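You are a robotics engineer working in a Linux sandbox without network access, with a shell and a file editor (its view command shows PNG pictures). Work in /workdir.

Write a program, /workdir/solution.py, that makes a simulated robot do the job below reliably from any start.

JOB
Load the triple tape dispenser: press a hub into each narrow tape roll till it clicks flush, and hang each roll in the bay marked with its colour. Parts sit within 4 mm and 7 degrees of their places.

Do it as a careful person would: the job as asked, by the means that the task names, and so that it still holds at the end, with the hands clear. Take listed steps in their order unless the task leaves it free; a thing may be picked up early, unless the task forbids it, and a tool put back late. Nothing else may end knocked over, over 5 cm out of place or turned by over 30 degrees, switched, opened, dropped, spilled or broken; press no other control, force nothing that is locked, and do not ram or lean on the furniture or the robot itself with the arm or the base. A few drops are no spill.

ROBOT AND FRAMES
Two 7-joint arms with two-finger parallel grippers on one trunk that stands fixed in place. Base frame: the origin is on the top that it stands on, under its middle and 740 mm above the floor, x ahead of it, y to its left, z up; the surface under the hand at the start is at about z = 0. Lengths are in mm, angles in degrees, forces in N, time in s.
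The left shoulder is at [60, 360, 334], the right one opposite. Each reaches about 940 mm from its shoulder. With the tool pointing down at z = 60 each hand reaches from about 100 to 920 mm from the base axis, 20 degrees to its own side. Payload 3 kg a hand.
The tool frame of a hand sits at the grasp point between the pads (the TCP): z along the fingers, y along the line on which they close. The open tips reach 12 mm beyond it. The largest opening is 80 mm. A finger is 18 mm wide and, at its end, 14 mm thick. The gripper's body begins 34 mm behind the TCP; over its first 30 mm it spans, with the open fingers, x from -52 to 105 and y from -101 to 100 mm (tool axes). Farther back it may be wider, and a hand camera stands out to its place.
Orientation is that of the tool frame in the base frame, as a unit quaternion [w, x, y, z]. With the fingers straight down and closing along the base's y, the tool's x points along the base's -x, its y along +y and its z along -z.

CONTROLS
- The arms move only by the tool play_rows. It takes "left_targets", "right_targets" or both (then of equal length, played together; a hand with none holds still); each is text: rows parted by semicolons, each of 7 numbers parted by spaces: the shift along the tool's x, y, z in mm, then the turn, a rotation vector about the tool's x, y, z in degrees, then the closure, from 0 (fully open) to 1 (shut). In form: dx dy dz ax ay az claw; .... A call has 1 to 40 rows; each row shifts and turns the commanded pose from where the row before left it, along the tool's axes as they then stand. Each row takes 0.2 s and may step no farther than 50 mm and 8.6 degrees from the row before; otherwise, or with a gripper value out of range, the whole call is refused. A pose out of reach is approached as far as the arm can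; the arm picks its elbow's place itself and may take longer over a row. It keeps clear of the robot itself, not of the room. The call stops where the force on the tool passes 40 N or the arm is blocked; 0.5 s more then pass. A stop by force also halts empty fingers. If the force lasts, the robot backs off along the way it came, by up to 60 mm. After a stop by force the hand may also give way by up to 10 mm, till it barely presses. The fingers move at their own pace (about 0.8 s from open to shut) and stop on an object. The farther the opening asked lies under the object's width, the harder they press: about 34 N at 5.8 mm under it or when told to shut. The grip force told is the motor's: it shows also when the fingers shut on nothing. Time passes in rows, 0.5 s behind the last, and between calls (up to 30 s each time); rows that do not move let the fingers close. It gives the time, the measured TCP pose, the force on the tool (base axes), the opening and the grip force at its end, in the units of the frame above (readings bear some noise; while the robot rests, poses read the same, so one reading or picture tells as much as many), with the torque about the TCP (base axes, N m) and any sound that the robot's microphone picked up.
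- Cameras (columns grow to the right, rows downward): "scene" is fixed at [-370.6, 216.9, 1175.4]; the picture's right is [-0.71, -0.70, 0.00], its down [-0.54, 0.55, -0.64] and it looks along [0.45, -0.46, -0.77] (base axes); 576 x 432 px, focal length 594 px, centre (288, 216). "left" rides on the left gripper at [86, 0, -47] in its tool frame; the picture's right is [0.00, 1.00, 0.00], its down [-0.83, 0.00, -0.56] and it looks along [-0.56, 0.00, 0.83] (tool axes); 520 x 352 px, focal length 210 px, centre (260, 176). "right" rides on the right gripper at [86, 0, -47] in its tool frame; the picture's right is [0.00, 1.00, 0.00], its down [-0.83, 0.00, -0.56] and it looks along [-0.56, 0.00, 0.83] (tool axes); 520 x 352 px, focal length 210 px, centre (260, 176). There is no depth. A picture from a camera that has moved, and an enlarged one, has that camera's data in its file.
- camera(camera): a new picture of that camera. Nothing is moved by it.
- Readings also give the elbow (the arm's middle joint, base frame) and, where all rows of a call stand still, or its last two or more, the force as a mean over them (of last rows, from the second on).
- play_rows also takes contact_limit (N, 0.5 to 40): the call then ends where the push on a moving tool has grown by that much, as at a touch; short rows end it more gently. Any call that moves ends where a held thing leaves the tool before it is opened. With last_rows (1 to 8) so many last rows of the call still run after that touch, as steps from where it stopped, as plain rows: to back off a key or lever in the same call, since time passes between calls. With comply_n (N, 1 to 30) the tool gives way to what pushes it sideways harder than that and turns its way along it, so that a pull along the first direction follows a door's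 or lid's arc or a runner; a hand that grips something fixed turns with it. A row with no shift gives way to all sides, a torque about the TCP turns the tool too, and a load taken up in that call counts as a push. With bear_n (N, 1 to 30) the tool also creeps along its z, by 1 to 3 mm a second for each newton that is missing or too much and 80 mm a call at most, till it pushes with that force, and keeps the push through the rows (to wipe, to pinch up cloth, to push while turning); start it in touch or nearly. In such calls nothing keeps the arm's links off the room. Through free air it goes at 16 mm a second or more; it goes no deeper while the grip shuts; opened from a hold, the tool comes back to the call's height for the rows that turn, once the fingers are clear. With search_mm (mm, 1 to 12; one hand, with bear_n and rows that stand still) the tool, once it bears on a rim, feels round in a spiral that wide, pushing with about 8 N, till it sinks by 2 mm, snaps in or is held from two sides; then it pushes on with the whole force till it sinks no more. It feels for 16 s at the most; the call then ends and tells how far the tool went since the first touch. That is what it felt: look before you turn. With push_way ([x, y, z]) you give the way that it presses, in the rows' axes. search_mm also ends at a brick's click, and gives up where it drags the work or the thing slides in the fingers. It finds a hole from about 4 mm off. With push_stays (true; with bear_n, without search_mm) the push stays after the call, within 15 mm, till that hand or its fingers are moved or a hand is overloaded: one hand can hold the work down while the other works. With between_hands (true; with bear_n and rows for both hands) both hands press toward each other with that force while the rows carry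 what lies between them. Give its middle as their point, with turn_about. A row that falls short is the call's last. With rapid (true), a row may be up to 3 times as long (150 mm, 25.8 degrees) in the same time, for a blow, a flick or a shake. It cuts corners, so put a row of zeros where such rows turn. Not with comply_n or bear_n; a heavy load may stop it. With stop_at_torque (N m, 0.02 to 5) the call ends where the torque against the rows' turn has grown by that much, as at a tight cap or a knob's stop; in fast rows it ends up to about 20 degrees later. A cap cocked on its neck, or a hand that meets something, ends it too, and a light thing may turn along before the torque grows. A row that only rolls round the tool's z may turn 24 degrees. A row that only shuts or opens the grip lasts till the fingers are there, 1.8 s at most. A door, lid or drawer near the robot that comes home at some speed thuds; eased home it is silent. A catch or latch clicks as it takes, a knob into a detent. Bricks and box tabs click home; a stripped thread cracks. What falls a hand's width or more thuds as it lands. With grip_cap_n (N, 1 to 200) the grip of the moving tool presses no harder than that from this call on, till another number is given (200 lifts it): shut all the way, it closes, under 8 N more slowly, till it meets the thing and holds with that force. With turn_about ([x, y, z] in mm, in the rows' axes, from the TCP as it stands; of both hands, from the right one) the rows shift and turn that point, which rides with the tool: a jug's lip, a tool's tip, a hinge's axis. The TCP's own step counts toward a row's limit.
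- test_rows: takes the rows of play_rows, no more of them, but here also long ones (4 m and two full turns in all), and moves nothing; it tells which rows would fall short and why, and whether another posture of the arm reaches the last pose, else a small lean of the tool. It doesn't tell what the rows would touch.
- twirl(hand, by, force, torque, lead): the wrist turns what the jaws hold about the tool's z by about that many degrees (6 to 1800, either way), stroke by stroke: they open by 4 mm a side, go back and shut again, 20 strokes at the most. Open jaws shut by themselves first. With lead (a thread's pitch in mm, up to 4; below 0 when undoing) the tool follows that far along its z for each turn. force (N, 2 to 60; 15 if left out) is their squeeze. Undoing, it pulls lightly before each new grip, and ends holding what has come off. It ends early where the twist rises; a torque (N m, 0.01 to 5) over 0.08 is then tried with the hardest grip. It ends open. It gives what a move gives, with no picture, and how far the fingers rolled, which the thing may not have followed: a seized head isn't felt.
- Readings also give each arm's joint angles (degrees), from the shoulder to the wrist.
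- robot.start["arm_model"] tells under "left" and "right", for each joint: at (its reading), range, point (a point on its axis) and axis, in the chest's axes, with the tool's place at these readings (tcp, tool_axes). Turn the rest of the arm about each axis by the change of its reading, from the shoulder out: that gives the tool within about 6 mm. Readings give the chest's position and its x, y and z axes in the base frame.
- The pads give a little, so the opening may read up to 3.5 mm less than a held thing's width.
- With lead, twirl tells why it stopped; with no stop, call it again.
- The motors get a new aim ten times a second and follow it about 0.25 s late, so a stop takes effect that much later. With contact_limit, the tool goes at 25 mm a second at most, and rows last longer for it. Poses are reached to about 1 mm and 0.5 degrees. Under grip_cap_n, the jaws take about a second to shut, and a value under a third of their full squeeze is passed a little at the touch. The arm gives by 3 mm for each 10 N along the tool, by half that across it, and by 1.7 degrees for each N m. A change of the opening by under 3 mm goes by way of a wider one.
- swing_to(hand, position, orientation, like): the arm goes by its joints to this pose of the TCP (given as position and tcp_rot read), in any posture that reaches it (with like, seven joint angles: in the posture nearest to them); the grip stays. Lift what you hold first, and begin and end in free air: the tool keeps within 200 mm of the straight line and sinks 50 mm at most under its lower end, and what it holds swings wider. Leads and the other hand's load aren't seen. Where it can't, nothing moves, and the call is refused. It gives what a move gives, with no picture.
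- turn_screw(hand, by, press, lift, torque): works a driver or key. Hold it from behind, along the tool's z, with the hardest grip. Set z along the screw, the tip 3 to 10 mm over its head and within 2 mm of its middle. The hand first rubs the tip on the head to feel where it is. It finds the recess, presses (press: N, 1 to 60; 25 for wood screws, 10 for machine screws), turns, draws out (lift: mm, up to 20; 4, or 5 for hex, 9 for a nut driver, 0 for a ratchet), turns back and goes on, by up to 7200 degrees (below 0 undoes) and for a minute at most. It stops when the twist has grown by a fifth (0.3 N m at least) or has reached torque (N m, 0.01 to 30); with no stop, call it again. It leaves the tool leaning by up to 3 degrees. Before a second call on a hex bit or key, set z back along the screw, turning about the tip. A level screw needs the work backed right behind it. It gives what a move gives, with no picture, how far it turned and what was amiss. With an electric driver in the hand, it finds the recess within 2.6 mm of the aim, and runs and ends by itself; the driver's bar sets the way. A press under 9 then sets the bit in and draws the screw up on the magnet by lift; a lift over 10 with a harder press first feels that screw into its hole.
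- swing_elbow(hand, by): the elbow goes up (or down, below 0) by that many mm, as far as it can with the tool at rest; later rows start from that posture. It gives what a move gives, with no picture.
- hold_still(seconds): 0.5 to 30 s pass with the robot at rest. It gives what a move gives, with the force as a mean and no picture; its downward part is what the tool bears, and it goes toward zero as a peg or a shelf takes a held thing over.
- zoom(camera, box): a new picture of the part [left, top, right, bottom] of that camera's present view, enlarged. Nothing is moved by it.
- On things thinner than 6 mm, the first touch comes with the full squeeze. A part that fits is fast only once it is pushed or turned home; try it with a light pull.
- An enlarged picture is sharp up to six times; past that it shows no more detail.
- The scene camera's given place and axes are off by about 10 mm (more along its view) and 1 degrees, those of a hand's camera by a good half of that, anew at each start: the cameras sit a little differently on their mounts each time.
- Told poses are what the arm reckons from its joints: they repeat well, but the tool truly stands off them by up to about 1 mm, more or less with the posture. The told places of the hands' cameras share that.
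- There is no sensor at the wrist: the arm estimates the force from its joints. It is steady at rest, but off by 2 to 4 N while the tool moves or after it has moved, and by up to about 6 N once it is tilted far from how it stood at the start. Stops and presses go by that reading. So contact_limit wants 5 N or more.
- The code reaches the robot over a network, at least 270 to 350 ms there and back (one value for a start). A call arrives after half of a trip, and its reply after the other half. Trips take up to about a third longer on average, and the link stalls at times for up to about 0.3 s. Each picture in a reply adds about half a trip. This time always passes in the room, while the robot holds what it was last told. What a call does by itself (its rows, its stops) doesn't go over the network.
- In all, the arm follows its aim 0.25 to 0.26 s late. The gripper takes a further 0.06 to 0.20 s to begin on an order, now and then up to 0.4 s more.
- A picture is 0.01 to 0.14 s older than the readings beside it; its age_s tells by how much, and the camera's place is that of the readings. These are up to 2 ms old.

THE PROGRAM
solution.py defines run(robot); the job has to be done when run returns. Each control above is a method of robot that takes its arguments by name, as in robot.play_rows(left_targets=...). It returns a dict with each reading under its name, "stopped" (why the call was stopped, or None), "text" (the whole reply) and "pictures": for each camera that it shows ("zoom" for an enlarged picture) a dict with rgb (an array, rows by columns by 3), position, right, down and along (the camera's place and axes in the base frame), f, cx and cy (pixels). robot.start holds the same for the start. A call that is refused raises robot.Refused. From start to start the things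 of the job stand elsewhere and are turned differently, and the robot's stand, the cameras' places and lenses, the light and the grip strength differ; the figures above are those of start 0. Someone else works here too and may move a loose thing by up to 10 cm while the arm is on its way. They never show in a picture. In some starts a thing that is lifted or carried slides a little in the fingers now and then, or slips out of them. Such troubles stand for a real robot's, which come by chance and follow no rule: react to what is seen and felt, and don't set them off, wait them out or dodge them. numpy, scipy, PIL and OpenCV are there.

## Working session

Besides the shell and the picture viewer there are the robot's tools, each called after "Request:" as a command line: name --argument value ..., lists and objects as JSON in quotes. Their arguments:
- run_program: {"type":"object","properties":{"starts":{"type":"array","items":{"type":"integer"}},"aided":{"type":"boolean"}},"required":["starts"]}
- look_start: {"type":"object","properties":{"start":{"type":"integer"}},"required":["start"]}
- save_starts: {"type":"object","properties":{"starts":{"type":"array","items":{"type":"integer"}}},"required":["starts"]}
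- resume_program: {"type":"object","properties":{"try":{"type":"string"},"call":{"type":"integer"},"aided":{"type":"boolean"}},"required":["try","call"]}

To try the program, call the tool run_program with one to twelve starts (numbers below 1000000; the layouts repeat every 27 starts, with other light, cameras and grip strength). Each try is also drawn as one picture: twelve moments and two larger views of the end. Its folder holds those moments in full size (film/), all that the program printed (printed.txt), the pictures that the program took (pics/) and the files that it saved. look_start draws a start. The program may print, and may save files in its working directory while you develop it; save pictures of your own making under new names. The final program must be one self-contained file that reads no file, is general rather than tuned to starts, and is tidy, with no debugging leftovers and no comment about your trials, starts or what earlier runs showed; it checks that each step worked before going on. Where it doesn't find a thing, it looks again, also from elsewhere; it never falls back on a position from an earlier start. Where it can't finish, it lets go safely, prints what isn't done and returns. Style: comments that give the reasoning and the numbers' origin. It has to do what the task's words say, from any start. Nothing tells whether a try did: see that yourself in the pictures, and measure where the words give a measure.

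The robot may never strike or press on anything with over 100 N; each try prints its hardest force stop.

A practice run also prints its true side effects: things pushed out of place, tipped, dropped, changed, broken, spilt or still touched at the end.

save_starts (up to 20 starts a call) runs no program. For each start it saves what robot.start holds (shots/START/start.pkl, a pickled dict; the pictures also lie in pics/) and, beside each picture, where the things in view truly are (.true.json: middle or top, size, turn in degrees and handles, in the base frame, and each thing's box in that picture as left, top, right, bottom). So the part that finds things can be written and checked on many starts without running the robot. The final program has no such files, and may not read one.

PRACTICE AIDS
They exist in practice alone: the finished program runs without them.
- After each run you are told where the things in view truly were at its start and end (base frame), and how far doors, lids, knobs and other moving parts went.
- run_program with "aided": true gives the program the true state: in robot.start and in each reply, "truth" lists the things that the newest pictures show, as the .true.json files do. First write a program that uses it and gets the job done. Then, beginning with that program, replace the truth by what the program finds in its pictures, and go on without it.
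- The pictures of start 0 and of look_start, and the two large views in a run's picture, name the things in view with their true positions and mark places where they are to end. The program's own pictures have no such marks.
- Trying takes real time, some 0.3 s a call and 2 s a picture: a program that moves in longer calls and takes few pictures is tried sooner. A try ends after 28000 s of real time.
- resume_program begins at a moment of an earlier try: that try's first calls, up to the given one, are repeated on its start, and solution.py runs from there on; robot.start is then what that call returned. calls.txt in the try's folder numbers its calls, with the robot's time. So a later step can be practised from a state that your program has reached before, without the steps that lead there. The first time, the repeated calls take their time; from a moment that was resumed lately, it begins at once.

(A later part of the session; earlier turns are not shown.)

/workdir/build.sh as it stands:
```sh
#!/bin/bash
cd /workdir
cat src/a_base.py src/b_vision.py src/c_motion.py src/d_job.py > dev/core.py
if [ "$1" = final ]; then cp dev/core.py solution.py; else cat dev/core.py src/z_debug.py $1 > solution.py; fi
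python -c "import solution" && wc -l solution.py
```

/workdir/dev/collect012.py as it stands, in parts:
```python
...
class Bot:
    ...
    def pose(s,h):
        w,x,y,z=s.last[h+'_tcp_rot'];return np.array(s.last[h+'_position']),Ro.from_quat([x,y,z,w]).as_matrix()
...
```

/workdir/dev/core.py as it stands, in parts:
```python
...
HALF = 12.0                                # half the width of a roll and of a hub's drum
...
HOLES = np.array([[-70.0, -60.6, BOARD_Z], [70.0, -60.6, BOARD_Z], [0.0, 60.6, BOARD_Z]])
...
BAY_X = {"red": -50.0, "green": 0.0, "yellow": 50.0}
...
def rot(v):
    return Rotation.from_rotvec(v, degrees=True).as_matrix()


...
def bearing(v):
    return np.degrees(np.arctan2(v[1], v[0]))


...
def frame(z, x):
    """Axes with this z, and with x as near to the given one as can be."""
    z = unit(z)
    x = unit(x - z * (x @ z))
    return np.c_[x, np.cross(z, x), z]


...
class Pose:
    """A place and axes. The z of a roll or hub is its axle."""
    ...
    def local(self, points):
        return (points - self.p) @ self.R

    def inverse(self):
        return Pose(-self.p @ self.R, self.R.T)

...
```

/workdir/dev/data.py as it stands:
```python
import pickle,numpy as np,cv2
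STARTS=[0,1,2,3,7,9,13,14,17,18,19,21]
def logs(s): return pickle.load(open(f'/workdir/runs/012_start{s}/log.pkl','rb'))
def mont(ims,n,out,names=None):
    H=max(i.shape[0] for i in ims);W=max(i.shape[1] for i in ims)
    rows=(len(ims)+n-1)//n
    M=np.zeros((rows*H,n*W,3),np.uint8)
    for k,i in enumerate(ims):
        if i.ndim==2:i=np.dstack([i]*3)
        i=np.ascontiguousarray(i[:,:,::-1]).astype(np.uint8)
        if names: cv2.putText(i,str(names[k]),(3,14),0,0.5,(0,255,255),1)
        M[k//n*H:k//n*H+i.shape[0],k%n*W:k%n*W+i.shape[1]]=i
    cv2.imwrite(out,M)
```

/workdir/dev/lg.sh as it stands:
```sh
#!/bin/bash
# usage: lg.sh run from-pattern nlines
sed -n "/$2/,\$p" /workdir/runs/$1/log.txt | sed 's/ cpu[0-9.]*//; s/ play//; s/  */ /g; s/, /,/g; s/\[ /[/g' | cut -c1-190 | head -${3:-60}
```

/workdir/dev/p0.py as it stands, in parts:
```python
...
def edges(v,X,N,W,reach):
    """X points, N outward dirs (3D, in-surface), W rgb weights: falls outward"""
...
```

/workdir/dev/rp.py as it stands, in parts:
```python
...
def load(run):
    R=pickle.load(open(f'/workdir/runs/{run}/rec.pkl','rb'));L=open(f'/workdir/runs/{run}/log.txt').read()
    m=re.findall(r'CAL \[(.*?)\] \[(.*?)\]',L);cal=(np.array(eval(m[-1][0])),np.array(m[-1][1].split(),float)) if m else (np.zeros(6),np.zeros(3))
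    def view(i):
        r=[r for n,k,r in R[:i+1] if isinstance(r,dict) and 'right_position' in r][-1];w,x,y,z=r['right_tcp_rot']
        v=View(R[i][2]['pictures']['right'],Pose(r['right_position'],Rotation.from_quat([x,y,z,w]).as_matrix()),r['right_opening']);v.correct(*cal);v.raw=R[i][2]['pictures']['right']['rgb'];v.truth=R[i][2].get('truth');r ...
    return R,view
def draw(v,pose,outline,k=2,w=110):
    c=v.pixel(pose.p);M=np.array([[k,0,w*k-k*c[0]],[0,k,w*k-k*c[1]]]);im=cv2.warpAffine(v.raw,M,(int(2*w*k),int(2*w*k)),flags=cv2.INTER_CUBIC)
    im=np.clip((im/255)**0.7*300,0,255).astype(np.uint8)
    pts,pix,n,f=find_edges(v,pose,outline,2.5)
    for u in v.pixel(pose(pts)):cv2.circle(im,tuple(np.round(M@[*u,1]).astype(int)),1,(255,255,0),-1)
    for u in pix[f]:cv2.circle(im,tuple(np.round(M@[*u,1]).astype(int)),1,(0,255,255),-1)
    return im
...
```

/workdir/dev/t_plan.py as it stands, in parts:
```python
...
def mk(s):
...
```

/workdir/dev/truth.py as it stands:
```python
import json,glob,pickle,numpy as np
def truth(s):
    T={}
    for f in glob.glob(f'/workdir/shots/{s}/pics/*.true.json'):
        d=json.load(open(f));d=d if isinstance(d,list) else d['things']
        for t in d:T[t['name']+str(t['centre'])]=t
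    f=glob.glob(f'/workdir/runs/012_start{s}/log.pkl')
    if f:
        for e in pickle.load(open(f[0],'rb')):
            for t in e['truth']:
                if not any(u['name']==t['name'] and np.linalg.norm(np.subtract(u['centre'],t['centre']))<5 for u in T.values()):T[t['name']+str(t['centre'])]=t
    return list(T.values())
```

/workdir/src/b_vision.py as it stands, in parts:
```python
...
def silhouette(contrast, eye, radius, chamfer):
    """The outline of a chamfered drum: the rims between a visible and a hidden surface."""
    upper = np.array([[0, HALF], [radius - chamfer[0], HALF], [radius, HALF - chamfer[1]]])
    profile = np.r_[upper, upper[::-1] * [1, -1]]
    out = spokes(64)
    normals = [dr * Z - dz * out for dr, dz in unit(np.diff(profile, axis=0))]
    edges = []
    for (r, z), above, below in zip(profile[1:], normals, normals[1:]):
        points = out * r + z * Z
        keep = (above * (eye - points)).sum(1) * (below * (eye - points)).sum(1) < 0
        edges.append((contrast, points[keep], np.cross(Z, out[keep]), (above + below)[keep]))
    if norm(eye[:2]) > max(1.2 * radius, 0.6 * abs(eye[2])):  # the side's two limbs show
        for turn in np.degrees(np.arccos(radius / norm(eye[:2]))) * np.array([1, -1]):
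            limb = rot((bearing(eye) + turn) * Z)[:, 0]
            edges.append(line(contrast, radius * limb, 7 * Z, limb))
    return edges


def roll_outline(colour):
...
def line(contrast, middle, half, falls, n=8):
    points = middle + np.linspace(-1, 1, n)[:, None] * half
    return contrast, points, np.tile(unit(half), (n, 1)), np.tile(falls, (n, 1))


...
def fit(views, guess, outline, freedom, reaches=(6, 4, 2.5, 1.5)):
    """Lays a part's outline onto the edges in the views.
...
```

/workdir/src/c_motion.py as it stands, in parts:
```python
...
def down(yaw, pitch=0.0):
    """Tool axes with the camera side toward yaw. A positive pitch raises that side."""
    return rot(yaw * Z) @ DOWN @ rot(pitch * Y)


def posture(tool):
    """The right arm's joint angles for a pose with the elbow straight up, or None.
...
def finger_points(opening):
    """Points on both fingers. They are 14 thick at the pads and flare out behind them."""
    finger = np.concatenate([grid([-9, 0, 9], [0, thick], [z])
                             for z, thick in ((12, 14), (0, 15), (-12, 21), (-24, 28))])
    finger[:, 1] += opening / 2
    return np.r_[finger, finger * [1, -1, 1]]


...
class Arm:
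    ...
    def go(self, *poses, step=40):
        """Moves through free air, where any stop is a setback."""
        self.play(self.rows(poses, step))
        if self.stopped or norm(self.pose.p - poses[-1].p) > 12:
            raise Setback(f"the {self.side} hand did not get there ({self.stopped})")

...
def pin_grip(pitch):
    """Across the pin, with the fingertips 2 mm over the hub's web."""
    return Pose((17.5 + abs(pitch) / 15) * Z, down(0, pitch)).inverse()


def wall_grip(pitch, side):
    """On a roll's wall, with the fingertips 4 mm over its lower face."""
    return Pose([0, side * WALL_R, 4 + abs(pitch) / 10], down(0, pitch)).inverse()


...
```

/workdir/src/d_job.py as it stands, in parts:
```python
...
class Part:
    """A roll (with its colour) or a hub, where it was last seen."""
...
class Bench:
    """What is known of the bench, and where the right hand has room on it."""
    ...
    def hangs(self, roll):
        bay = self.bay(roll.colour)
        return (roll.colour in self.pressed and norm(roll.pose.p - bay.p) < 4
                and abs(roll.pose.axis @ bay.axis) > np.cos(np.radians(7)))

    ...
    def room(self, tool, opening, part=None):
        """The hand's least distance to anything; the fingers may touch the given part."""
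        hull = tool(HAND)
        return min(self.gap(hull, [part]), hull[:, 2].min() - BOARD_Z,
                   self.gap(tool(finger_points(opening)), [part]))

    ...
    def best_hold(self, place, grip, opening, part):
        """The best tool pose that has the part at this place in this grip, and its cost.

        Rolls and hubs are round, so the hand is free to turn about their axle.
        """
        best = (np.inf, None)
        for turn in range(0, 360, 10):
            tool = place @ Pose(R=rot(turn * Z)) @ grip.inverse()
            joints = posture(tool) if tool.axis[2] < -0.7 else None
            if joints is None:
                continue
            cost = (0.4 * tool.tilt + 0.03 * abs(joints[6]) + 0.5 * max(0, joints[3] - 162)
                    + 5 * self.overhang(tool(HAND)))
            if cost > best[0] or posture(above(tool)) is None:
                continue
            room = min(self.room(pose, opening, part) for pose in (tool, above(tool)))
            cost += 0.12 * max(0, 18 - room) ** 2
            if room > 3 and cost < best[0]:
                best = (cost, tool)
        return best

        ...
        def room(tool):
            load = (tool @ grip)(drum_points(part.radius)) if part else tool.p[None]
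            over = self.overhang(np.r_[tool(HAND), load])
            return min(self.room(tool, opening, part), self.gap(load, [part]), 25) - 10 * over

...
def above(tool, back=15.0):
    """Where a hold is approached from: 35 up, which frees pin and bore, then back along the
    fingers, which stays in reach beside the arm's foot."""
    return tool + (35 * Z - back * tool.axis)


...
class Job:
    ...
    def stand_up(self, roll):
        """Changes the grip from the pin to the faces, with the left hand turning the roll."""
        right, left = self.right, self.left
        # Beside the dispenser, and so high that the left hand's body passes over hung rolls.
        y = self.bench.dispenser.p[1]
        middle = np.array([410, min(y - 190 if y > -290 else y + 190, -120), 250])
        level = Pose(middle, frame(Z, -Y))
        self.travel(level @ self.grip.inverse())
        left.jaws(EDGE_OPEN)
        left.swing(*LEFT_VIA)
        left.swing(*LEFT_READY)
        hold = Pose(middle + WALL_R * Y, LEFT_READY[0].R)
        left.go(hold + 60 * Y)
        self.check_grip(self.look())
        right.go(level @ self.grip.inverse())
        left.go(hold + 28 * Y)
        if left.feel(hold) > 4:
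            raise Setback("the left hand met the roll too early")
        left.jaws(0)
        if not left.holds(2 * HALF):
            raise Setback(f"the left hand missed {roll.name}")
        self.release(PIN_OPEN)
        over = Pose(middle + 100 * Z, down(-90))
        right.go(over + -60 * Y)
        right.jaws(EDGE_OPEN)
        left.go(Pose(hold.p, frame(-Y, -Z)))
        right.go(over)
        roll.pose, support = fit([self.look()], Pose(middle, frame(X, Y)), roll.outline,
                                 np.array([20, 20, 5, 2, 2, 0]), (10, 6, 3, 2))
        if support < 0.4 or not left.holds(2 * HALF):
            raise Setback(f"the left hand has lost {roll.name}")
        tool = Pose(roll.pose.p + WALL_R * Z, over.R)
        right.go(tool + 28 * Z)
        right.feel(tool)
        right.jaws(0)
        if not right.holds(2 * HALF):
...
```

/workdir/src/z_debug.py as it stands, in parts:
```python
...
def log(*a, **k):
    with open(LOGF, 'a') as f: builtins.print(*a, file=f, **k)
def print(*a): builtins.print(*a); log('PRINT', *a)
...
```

```bash
cd /workdir && python - <<'E'
p='src/d_job.py';s=open(p).read()
s=s.replace("middle = np.array([410, min(y - 190 if y > -290 else y + 190, -120), 250])","middle = np.array([410, y - 170 if y > -260 else y + 170, 245])")
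s=s.replace('''        over = Pose(middle + 100 * Z, down(-90))
        right.go(over + -60 * Y)
''','''        over = Pose(middle + 90 * Z, down(-90))
        right.go(over)
''')
s=s.replace('''        right.go(over)
        roll.pose''','''        roll.pose''')
open(p,'w').write(s)
E
./build.sh
```

```text
1347 solution.py
```

Request:
run_program --starts '[2]' --aided true

```text
start 2: the program ran to its end; ended at 494 s after 269 calls; force stops 0; side effects: none; picture: runs/018_start2/film.png
truly, at the start (base frame, mm): triple tape dispenser middle [268.0, 19.0, 46.0], turned -87.0 degrees; narrow red tape roll middle [465.0, -282.0, 24.0], turned 6.0 degrees; narrow green tape roll middle [330.0, -408.0, 20.0], turned -56.0 degrees; narrow yellow tape roll middle [288.0, -182.0, 24.0], turned -162.0 degrees; tape hub middle [257.0, 318.0, 24.0], turned 78.0 degrees; tape hub middle [337.0, 245.0, 24.0], turned 78.0 degrees; tape hub middle [234.0, 212.0, 24.0], turned 78.0 degrees; tape loading leaflet middle [614.0, 30.0, 133.0], turned -90.0 degrees; steel roller middle [300.0, 413.0, 23.0], turned 90.0 degrees; tape roll board middle [357.0, -243.0, 6.0], turned -82.0 degrees; hub board middle [292.0, 255.0, 6.0], turned -102.0 degrees; steel roller middle [300.0, 475.0, 23.0], turned 90.0 degrees; roller board middle [300.0, 475.0, 7.0], turned -90.0 degrees; rubber roller middle [300.0, 537.0, 23.0], turned 90.0 degrees
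truly, at the end (base frame, mm): triple tape dispenser middle [268.0, 19.0, 46.0], turned -87.0 degrees; narrow red tape roll middle [300.0, 70.0, 70.0], turned 3.0 degrees; narrow green tape roll middle [304.0, 21.0, 70.0], turned 4.0 degrees; narrow yellow tape roll middle [306.0, -29.0, 70.0], turned -177.0 degrees; tape hub middle [304.0, 21.0, 70.0], turned 4.0 degrees; tape hub middle [306.0, -29.0, 70.0], turned 3.0 degrees; tape hub middle [300.0, 70.0, 70.0], turned 3.0 degrees; tape loading leaflet middle [614.0, 30.0, 133.0], turned -90.0 degrees; hub board middle [292.0, 255.0, 6.0], turned -102.0 degrees; steel roller middle [300.0, 413.0, 23.0], turned 90.0 degrees; tape roll board middle [357.0, -243.0, 6.0], turned -82.0 degrees
```

```bash
cd /workdir; dev/lg.sh 018_start2 '^> stand_up' 75
```

```text
> stand_up red[418.1 -235.3 24. ]t0.0
 133 go r t251.7 [408.5,-150.3,262.8] F [0,-1,-2] op 9.2 q [37,-19,-6,150,-3,49,-57] 
 134 jaws l t253.2 [328.1,171.8,894.5] F [-2,0,0] op 49.9 q [34,-45,0,100,1,60,-1] 
 135 stand_up swin l t255.3 [349.8,249.9,549.2] F [2,-1,0] op 49.9 q [20,-42,1,124,0,98,20] 
 136 stand_up swin l t259.0 [350.1,30.1,320.1] F [-3,0,-1] op 49.9 q [19,-18,8,162,113,77,-57] 
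 137 go l t260.7 [409.8,-44.1,244.7] F [-2,1,1] op 49.9 q [21,9,11,145,119,75,-68] 
 138 camera
 TRUE narrow red tape roll [409.0,-151.0,245.0] 67.0 0
 TRUE tape hub [409.0,-151.0,245.0] 99.0 0
> check_grip V
 fit check_grip 1 outline [P[408.7 -150.7 245. ]t0.3,0.75]
< check_grip = None grip P[-0.5 -0.1 17.5]t0.0
 139 go r t262.4 [410.0,-151.7,261.8] F [0,0,-1] op 9.2 q [37,-19,-7,150,-2,48,-58] 
 140 go l t263.5 [410.4,-76.6,244.4] F [-2,-1,1] op 49.9 q [23,11,13,142,122,72,-68] 
 141 feel l t265.5 [409.9,-105.1,245.1] F [-1,0,0] op 49.9 q [25,13,14,138,125,70,-69] 
 142 jaws l t267.0 [410.3,-104.8,245.4] F [-2,-2,0] op 23.8 q [25,13,14,138,124,69,-68] 
 143 jaws r t268.3 [410.1,-151.3,262.5] F [-2,0,0] op 28.2 q [37,-19,-7,150,-2,48,-58] 
 144 go r t269.8 [409.8,-151.5,312.6] F [0,-1,0] op 28.2 q [37,-24,-6,146,-2,57,-57] 
 145 go r t270.9 [410.4,-151.5,334.4] F [0,0,0] op 28.2 q [37,-25,-6,144,-2,61,-57] 
 146 jaws r t272.2 [410.6,-151.3,334.3] F [-1,0,0] op 50.2 q [37,-24,-6,143,-2,61,-57] 
 147 go l t275.4 [409.8,-105.2,245.5] F [-2,0,1] op 23.8 q [29,13,11,138,125,70,-158] 
 148 camera
 TRUE narrow red tape roll [411.0,-151.0,245.0] 91.0 90
 TRUE tape hub [411.0,-151.0,245.0] 91.0 90
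 fit stand_up 1 outline [P[411.4 -148.9 239.8]t89.5,0.63]
 149 go r t277.1 [411.6,-148.5,313.9] F [-1,0,1] op 50.2 q [37,-23,-6,145,-3,58,-56] 
 150 feel r t279.2 [411.3,-149.8,286.0] F [-2,-2,1] op 50.2 q [37,-21,-6,148,-3,53,-57] 
 151 jaws r t280.6 [411.0,-149.8,286.1] F [-3,-2,1] op 23.8 q [37,-21,-6,148,-3,53,-57] 
 152 jaws l t282.1 [410.1,-105.4,245.3] F [-1,0,0] op 49.9 q [29,13,11,138,125,71,-158] 
 153 go l t284.2 [349.9,30.5,318.8] F [-2,-1,-1] op 49.9 q [22,-18,5,163,113,76,-148] 
 154 stand_up swin l t289.2 [349.7,250.4,549.9] F [-1,-2,-1] op 49.9 q [20,-42,0,124,0,97,20] 
 155 stand_up swin l t291.1 [327.9,171.9,894.6] F [-1,-1,-2] op 49.9 q [34,-45,0,100,1,60,0] 
< stand_up red[411.4 -148.9 239.8]t89.5 = None grip P[0. 0. 46.]t90.0
> hang red[411.4 -148.9 239.8]t89.5
 156 go r t295.8 [250.7,72.0,265.0] F [0,0,1] op 23.8 q [40,-9,26,138,5,50,59] 
 157 travel swin r t297.5 [250.3,71.5,265.3] F [-1,0,2] op 23.8 q [64,-8,2,138,0,50,63] 
 158 camera
 TRUE narrow red tape roll [249.0,71.0,224.0] 4.0 90
 TRUE tape hub [249.0,71.0,224.0] 4.0 90
> place_dispenser V P[268.2 19.1 0.9]t0.0
 fit place_dispenser 1 marks_outline [P[268.3 18.9 0. ]t0.0,1.00]
< place_dispenser = None grip P[0. 0. 46.]t90.0
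 fit hang 1 outline [P[249.8 71.2 217.7]t88.7,0.66]
 159 go r t299.5 [300.5,69.7,247.5] F [-2,-1,0] op 23.8 q [61,-3,0,136,1,46,57] 
 160 go r t300.7 [301.3,70.3,203.2] F [0,-1,1] op 23.8 q [61,1,0,138,1,39,58] 
 161 go r t301.8 [301.1,69.7,199.5] F [0,1,1] op 23.8 q [61,2,0,138,1,39,58] 
 162 feel r t309.4 [301.7,69.2,111.7] F [1,1,1] op 23.8 q [60,13,1,140,1,26,57] ["stopped in row 32 (right hand): the force on the tool changed by as much as was asked; the commanded pose no
 163 camera
 TRUE narrow red tape roll [300.0,70.0,70.0] 2.0 89
 TRUE tape hub [300.0,70.0,70.0] 3.0 89
 164 hang r t311.0 [301.5,69.0,112.9] F [2,4,2] op 23.8 q [60,13,1,140,1,26,57] 
 165 jaws r t312.9 [301.4,68.9,113.3] F [-1,0,2] op 33.9 q [60,13,1,140,1,26,57] 
 166 go r t314.4 [301.0,67.9,163.6] F [0,0,-1] op 33.9 q [59,6,1,140,1,33,57] 
< hang red[300.9 70.2 65.5]t89.7 = None grip None
> take yellow[287.4 -182.5 24. ]t0.0 P[-3.2 0. 17.9]t10.0 28.00 10.00
 167 jaws r t315.9 [301.4,68.0,163.8] F [0,0,-1] op 27.9 q [59,6,1,140,1,33,57] 
> find yellow[287.4 -182.5 24. ]t0.0 P[300.7 -171.3 175.6]t10.0
 168 go r t318.7 [300.6,-171.9,175.5] F [-1,-1,1] op 27.9 q [49,-21,-12,165,-7,46,3] 
 169 camera
 TRUE narrow red tape roll [300.0,70.0,70.0] 3.0 90
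 TRUE tape hub [300.0,70.0,70.0] 3.0 90
 fit find 1 outline [P[287.9 -182.3 24.4]t1.0,1.00]
 fit find 1 outline [P[288. -182.3 24. ]t0.0,1.00]
< find yellow[288. -182.3 24. ]t0.0 = V grip None
 170 go r t320.9 [291.0,-180.5,92.0] F [-2,0,1] op 27.9 q [50,-5,-13,169,-4,27,1] 
 171 camera
 fit take 2 outline [P[288. -182.2 24.5]t0.7,0.96]
 fit take 2 outline [P[288.2 -182.2 24. ]t0.0,0.97]
 fit take 1 outline [P[288.5 -182.1 24. ]t0.0,0.92]
 172 go r t322.5 [288.1,-182.3,72.0] F [-2,0,0] op 27.9 q [50,0,-13,169,-2,22,-1] 
 173 feel r t324.6 [288.1,-181.9,42.2] F [0,-3,0] op 27.9 q [50,8,-10,168,5,15,-5] 
 174 jaws r t326.0 [288.0,-181.9,42.2] F [1,-4,0] op 9.2 q [50,8,-10,168,4,15,-5] 
 175 go r t327.7 [290.0,-180.8,92.0] F [-1,-1,-2] op 9.2 q [50,-5,-12,169,-4,26,1] 
< take yellow[288.2 -182.2 24. ]t0.0 = None grip P[-3.1 -0.3 17.9]t10.0
> stand_up yellow[288.2 -182.2 24. ]t0.0
```

View /workdir/runs/018_start2/film.png

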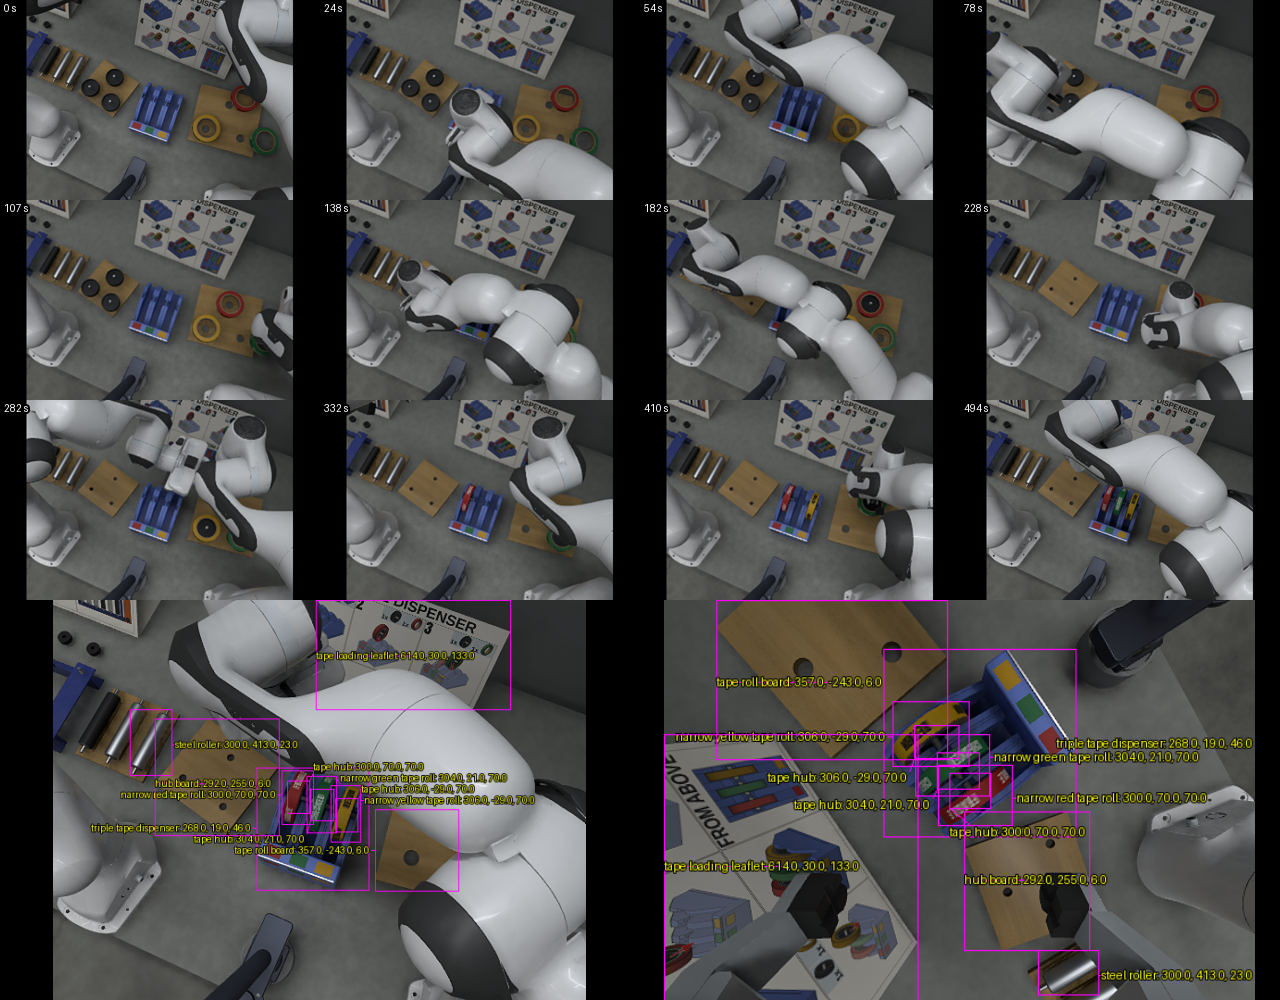

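```bash
cd /workdir && cp -r src src_v1; python dev/rp.py 018_start2 138 148 158 163; grep -h 'fit stand_up\|fit hang \|TRUE narrow.* 90$\|TRUE narrow.* 8[0-9]$' runs/018_start2/log.txt | sed 's/  */ /g' | head -40; python - <<'E'
import pickle,numpy as np
R=pickle.load(open('/workdir/runs/018_start2/rec.pkl','rb'))
print(sorted((r['right_elbow'][1],i) for i,(n,k,r) in enumerate(R) if 'right_elbow' in r)[:4])
E
```

```text
 TRUE narrow red tape roll [411.0, -151.0, 245.0] 91.0 90
 fit stand_up 1 outline [P[ 411.4 -148.9 239.8]t89.5,0.63]
 TRUE narrow red tape roll [249.0, 71.0, 224.0] 4.0 90
 fit hang 1 outline [P[249.8 71.2 217.7]t88.7,0.66]
 TRUE narrow red tape roll [300.0, 70.0, 70.0] 2.0 89
 TRUE narrow red tape roll [300.0, 70.0, 70.0] 3.0 90
 TRUE narrow yellow tape roll [410.0, -152.0, 244.0] -90.0 90
 fit stand_up 1 outline [P[ 410.8 -150.6 242.1]t89.8,0.66]
 TRUE narrow yellow tape roll [270.0, -64.0, 223.0] -177.0 90
 fit hang 1 outline [P[271.3 -64.2 216.1]t89.1,0.65]
 TRUE narrow yellow tape roll [306.0, -30.0, 70.0] -177.0 89
 TRUE narrow yellow tape roll [306.0, -29.0, 70.0] -177.0 90
 TRUE narrow green tape roll [411.0, -151.0, 244.0] 91.0 90
 fit stand_up 1 outline [P[ 412.9 -149.8 242.4]t88.4,0.76]
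 TRUE narrow green tape roll [267.0, -14.0, 221.0] 5.0 90
 fit hang 1 outline [P[267.7 -13.1 221.1]t89.6,0.84]
 TRUE narrow green tape roll [304.0, 21.0, 70.0] 4.0 90
[(-435.1, 21), (-432.0, 20), (-430.9, 187), (-430.9, 188)]
```

View /tmp/a.png

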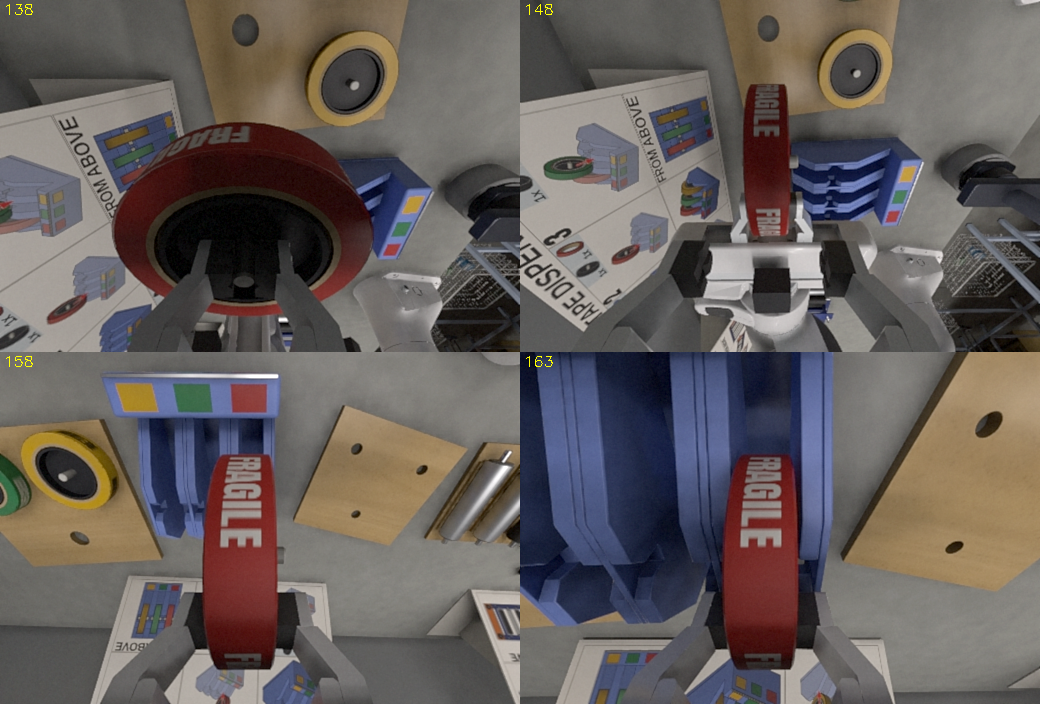

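```bash
cd /workdir && python - <<'E'
p='src/b_vision.py';s=open(p).read()
s=s.replace('''            edges.append(line(contrast, radius * limb, 7 * Z, limb))
''','''            for z in (HALF - chamfer[1] - 1.5) * np.array([1, -1]):  # beside the tape's print
                edges.append(line(contrast, radius * limb + z * Z, 0.8 * Z, limb, 4))
''')
open(p,'w').write(s)
E
./build.sh; cat > dev/t_edge.py <<'E'
from rp import *
R,view=load('018_start2');L=open('runs/018_start2/log.txt').read().split('\n');ims=[]
for j,l in enumerate(L):
    if 'fit stand_up' in l or 'fit hang ' in l:
        i=int([x for x in L[:j] if x.endswith('camera')][-1].split()[0]);v=view(i);t=[t for t in v.truth if 'narrow' in t['name'] and t['centre'][2]>150][0];c=t['name'].split()[1]
        G=Pose(t['centre'],frame(v.tool.R[:,1],Z));o=[]
        for d in (0*Z,5*Z,-5*Z,5*v.tool.R[:,0],-5*v.tool.R[:,0]):
            p,s=fit([v],G+d,roll_outline(c),np.array([10,10,2,.5,.5,0]),(14,8,5,3,2));o.append(f'{(p.p-G.p)@v.tool.R}{s:.2f}')
        print(i,c,*o);ims.append(draw(v,G,roll_outline(c),2,120)[:,140:340])
mont(ims,6,'/tmp/a.png')
E
python dev/t_edge.py
```

```text
1348 solution.py
148 red [ 0.5  1.5 -0.7]0.69 [ 0.5  1.5 -0.7]0.69 [ 0.5  1.5 -0.7]0.69 [ 0.5  1.5 -0.7]0.70 [ 0.5  1.5 -0.7]0.69
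158 red [ 0.2  0.1 -0.5]0.91 [ 0.2  0.1 -0.5]0.93 [ 0.2  0.  -0.5]0.89 [ 0.2  0.  -0.5]0.89 [ 0.2  0.2 -0.5]0.91
190 yellow [ 0.4 -0.6 -0.1]0.77 [ 0.4 -0.9 -0.1]0.79 [ 0.3 -0.7 -0.1]0.77 [ 0.4 -0.6 -0.1]0.77 [ 0.4 -0.8 -0.1]0.79
201 yellow [-0.4 -0.1  0.2]0.73 [-0.7 -0.   0.2]0.84 [-0.8 -0.   0.2]0.82 [-0.5 -0.1  0.2]0.77 [-0.5 -0.1  0.2]0.75
246 green [-3.4 -0.5  1.2]0.79 [-0.7  0.5 -1.2]0.72 [-4.  -0.7  1.6]0.76 [-3.9 -0.8  1.6]0.76 [-3.6 -0.5  1.3]0.78
255 green [-0.5  0.9 -0.2]0.84 [-0.5  0.9 -0.2]0.84 [-0.5  0.8 -0.2]0.84 [-0.5  0.8 -0.2]0.85 [-0.5  0.9 -0.2]0.85
```

View /tmp/a.png

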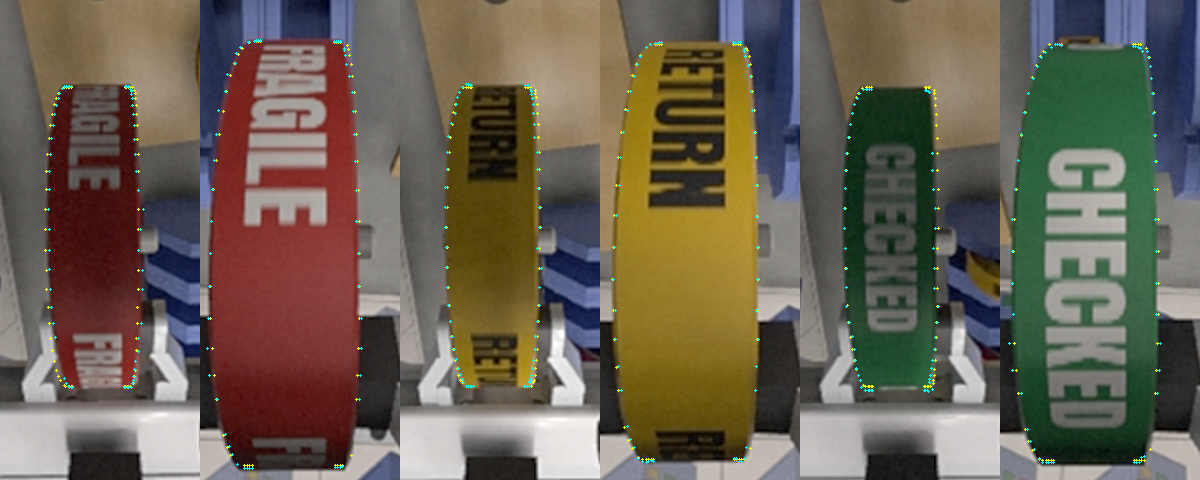

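```bash
cd /workdir && sed -i 's/if tool.axis\[2\] < -0.7 else None/if tool.axis[2] < -0.6 else None/' src/d_job.py && ./build.sh && python - <<'E'
import sys;sys.path.insert(0,'dev')
from t_plan import *
b,L=mk(13);h=min(b.hubs,key=lambda h:h.pose.p[0]);print(h.pose.p,b.dispenser.p,bearing(b.dispenser.R[:,0]))
for p in (20,30,40,50):
    o=[]
    for turn in range(0,360,10):
        tool=h.pose@Pose(R=rot(turn*Z))@pin_grip(p).inverse();j=posture(tool)
        if j is not None:o.append((round(bearing(tool.R[:,0])),round(j[3]),posture(above(tool)) is not None,round(b.room(tool,28,h)),round(b.room(above(tool),28,h))))
    print(p,o)
b=Bench();b.dispenser=Pose([900,-300,0])
for r in range(140,330,20):
    h=Part(Pose([60+r*.9,-360+r*.436,21]));print(r,np.array([b.best_hold(h.pose,pin_grip(p),28,h)[0] for p in (0,10,20,30,40,50)]),end=' ')
    h=Part(h.pose+-9*Z,'red');print(np.array([min(b.best_hold(h.pose,wall_grip(p,s),36,h)[0] for s in (1,-1)) for p in (0,10,20,30,40,50)]))
E
```

```text
1348 solution.py
[  96. -170.   21.] [ 288. -188.    0.] -91.0
20 []
30 [(-113, 171, False, -20, 1), (-103, 171, False, -19, 5), (-93, 171, False, -14, -6), (-83, 171, False, -23, -27)]
40 [(-173, 171, False, -6, 8), (-163, 169, False, -5, 11), (-153, 168, True, -11, 8), (-143, 166, True, -11, 8), (-133, 165, True, -14, 8), (-123, 165, True, -19, 8), (-113, 164, True, -21, -6), (-103, 164, True, -19, -8), (-93, 164, True, -15, -15), (-83, 164, True, -37, -43), (-73, 165, True, -62, -55), (-63, 166, True, -54, -46), (-53, 167, True, -51, -50), (-43, 168, True, -45, -49), (-33, 170, False, -28, -30)]
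50 [(167, 170, False, -10, -8), (177, 168, True, -9, 1), (-173, 166, True, -10, 9), (-163, 164, True, -10, 5), (-153, 162, True, -21, -1), (-143, 160, True, -22, -1), (-133, 159, True, -22, -1), (-123, 158, True, -22, -1), (-113, 157, True, -22, -9), (-103, 157, True, -19, -17), (-93, 157, True, -14, -15), (-83, 157, True, -43, -35), (-73, 158, True, -52, -56), (-63, 160, True, -49, -56), (-53, 161, True, -38, -47), (-43, 163, True, -58, -48), (-33, 165, True, -25, -26), (-23, 167, True, -4, -15), (-13, 169, False, -9, -15)]
140 [inf inf inf inf inf 36.] [inf inf inf inf 39. inf]
160 [inf inf inf inf 24. 21.] [inf inf inf inf 37. inf]
180 [inf inf inf inf 18. 21.] [inf inf inf 15. 36. inf]
200 [inf inf inf 16. 16. 21.] [inf inf inf 14. 36. inf]
220 [inf inf inf 14. 16. 21.] [inf inf  9. 13. 36. inf]
240 [inf inf 12. 12. 16. 21.] [inf  5.  8. 13. 36. inf]
260 [inf inf 10. 12. 16. 21.] [inf  4.  8. 13. 36. inf]
280 [inf  7.  8. 12. 16. 21.] [ 1.  4.  8. 13. 36. inf]
300 [inf  6.  8. 12. 16. 21.] [ 0.  4.  8. 13. 36. inf]
320 [ 3.  4.  8. 12. 16. 21.] [ 1.  4.  8. 13. 36. inf]
```

```bash
cd /workdir && python - <<'E'
import sys;sys.path.insert(0,'dev')
from t_plan import *
b,L=mk(13);h=min(b.hubs,key=lambda h:h.pose.p[0])
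def pg(pitch,cant):return Pose((17.5+abs(pitch)/15+abs(cant)/2.5)*Z,rot(cant*X)@down(0,pitch)).inverse()
for cant in (10,-10,14,-14):
 for p in (30,40,50):
    o=[]
    for turn in range(0,360,10):
        tool=h.pose@Pose(R=rot(turn*Z))@pg(p,cant).inverse();j=posture(tool)
        if j is not None and b.room(tool,28,h)>0:o.append((round(bearing(tool.R[:,0])),round(j[3]),posture(above(tool)) is not None,round(b.room(tool,28,h)),round(b.room(above(tool),28,h))))
    f=h.pose.local((h.pose@pg(p,cant).inverse())(finger_points(28)))
    print(cant,p,o,f[f[:,2].argmin()])
for s in range(27):
    b,L=mk(s)
    if b.board:
      b.rolls={c:Part(Pose(h+12*Z),c) for c,h in zip(BAY_X,b.board(HOLES))}
      print(s,np.array([min(b.best_hold(h.pose,pin_grip(p),28,h)[0] for p in (0,10)) for h in b.rolls.values()]),end=' ')
E
```

```text
10 30 [] [ -2. -25.   4.]
10 40 [(-161, 166, True, 2, 16)] [  1. -25.   5.]
10 50 [] [  3. -25.   6.]
-10 30 [] [-2. 25.  4.]
-10 40 [] [ 1. 25.  5.]
-10 50 [] [ 3. 25.  6.]
14 30 [(-171, 171, False, 6, 22), (-161, 170, True, 10, 18)] [ -2. -24.   4.]
14 40 [(-164, 165, True, 3, 16)] [  1. -24.   4.]
14 50 [(-49, 167, True, 7, 1)] [  3. -24.   5.]
-14 30 [] [-2. 24.  4.]
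-14 40 [] [ 1. 24.  4.]
-14 50 [] [ 3. 24.  5.]
0 [inf  0.  0.] 1 [inf inf  0.] 2 [ 7. inf  0.] 3 [inf inf  3.] 5 [ 6. inf  1.] 6 [inf inf  5.] 7 [inf  1.  0.] 8 [ 2. inf  1.] 9 [inf  5.  6.] 12 [inf inf  1.] 13 [inf inf  1.] 14 [inf inf  0.] 15 [inf  0.  0.] 16 [inf  0.  0.] 17 [inf  6.  2.] 18 [inf inf  1.] 19 [ 1. inf  0.] 20 [ 7. inf  1.] 21 [7. 0. 0.] 22 [inf  0.  0.] 23 [inf  3.  2.] 24 [inf  0.  0.] 25 [ 4. inf  0.] 26 [ 7. inf  1.] 
```

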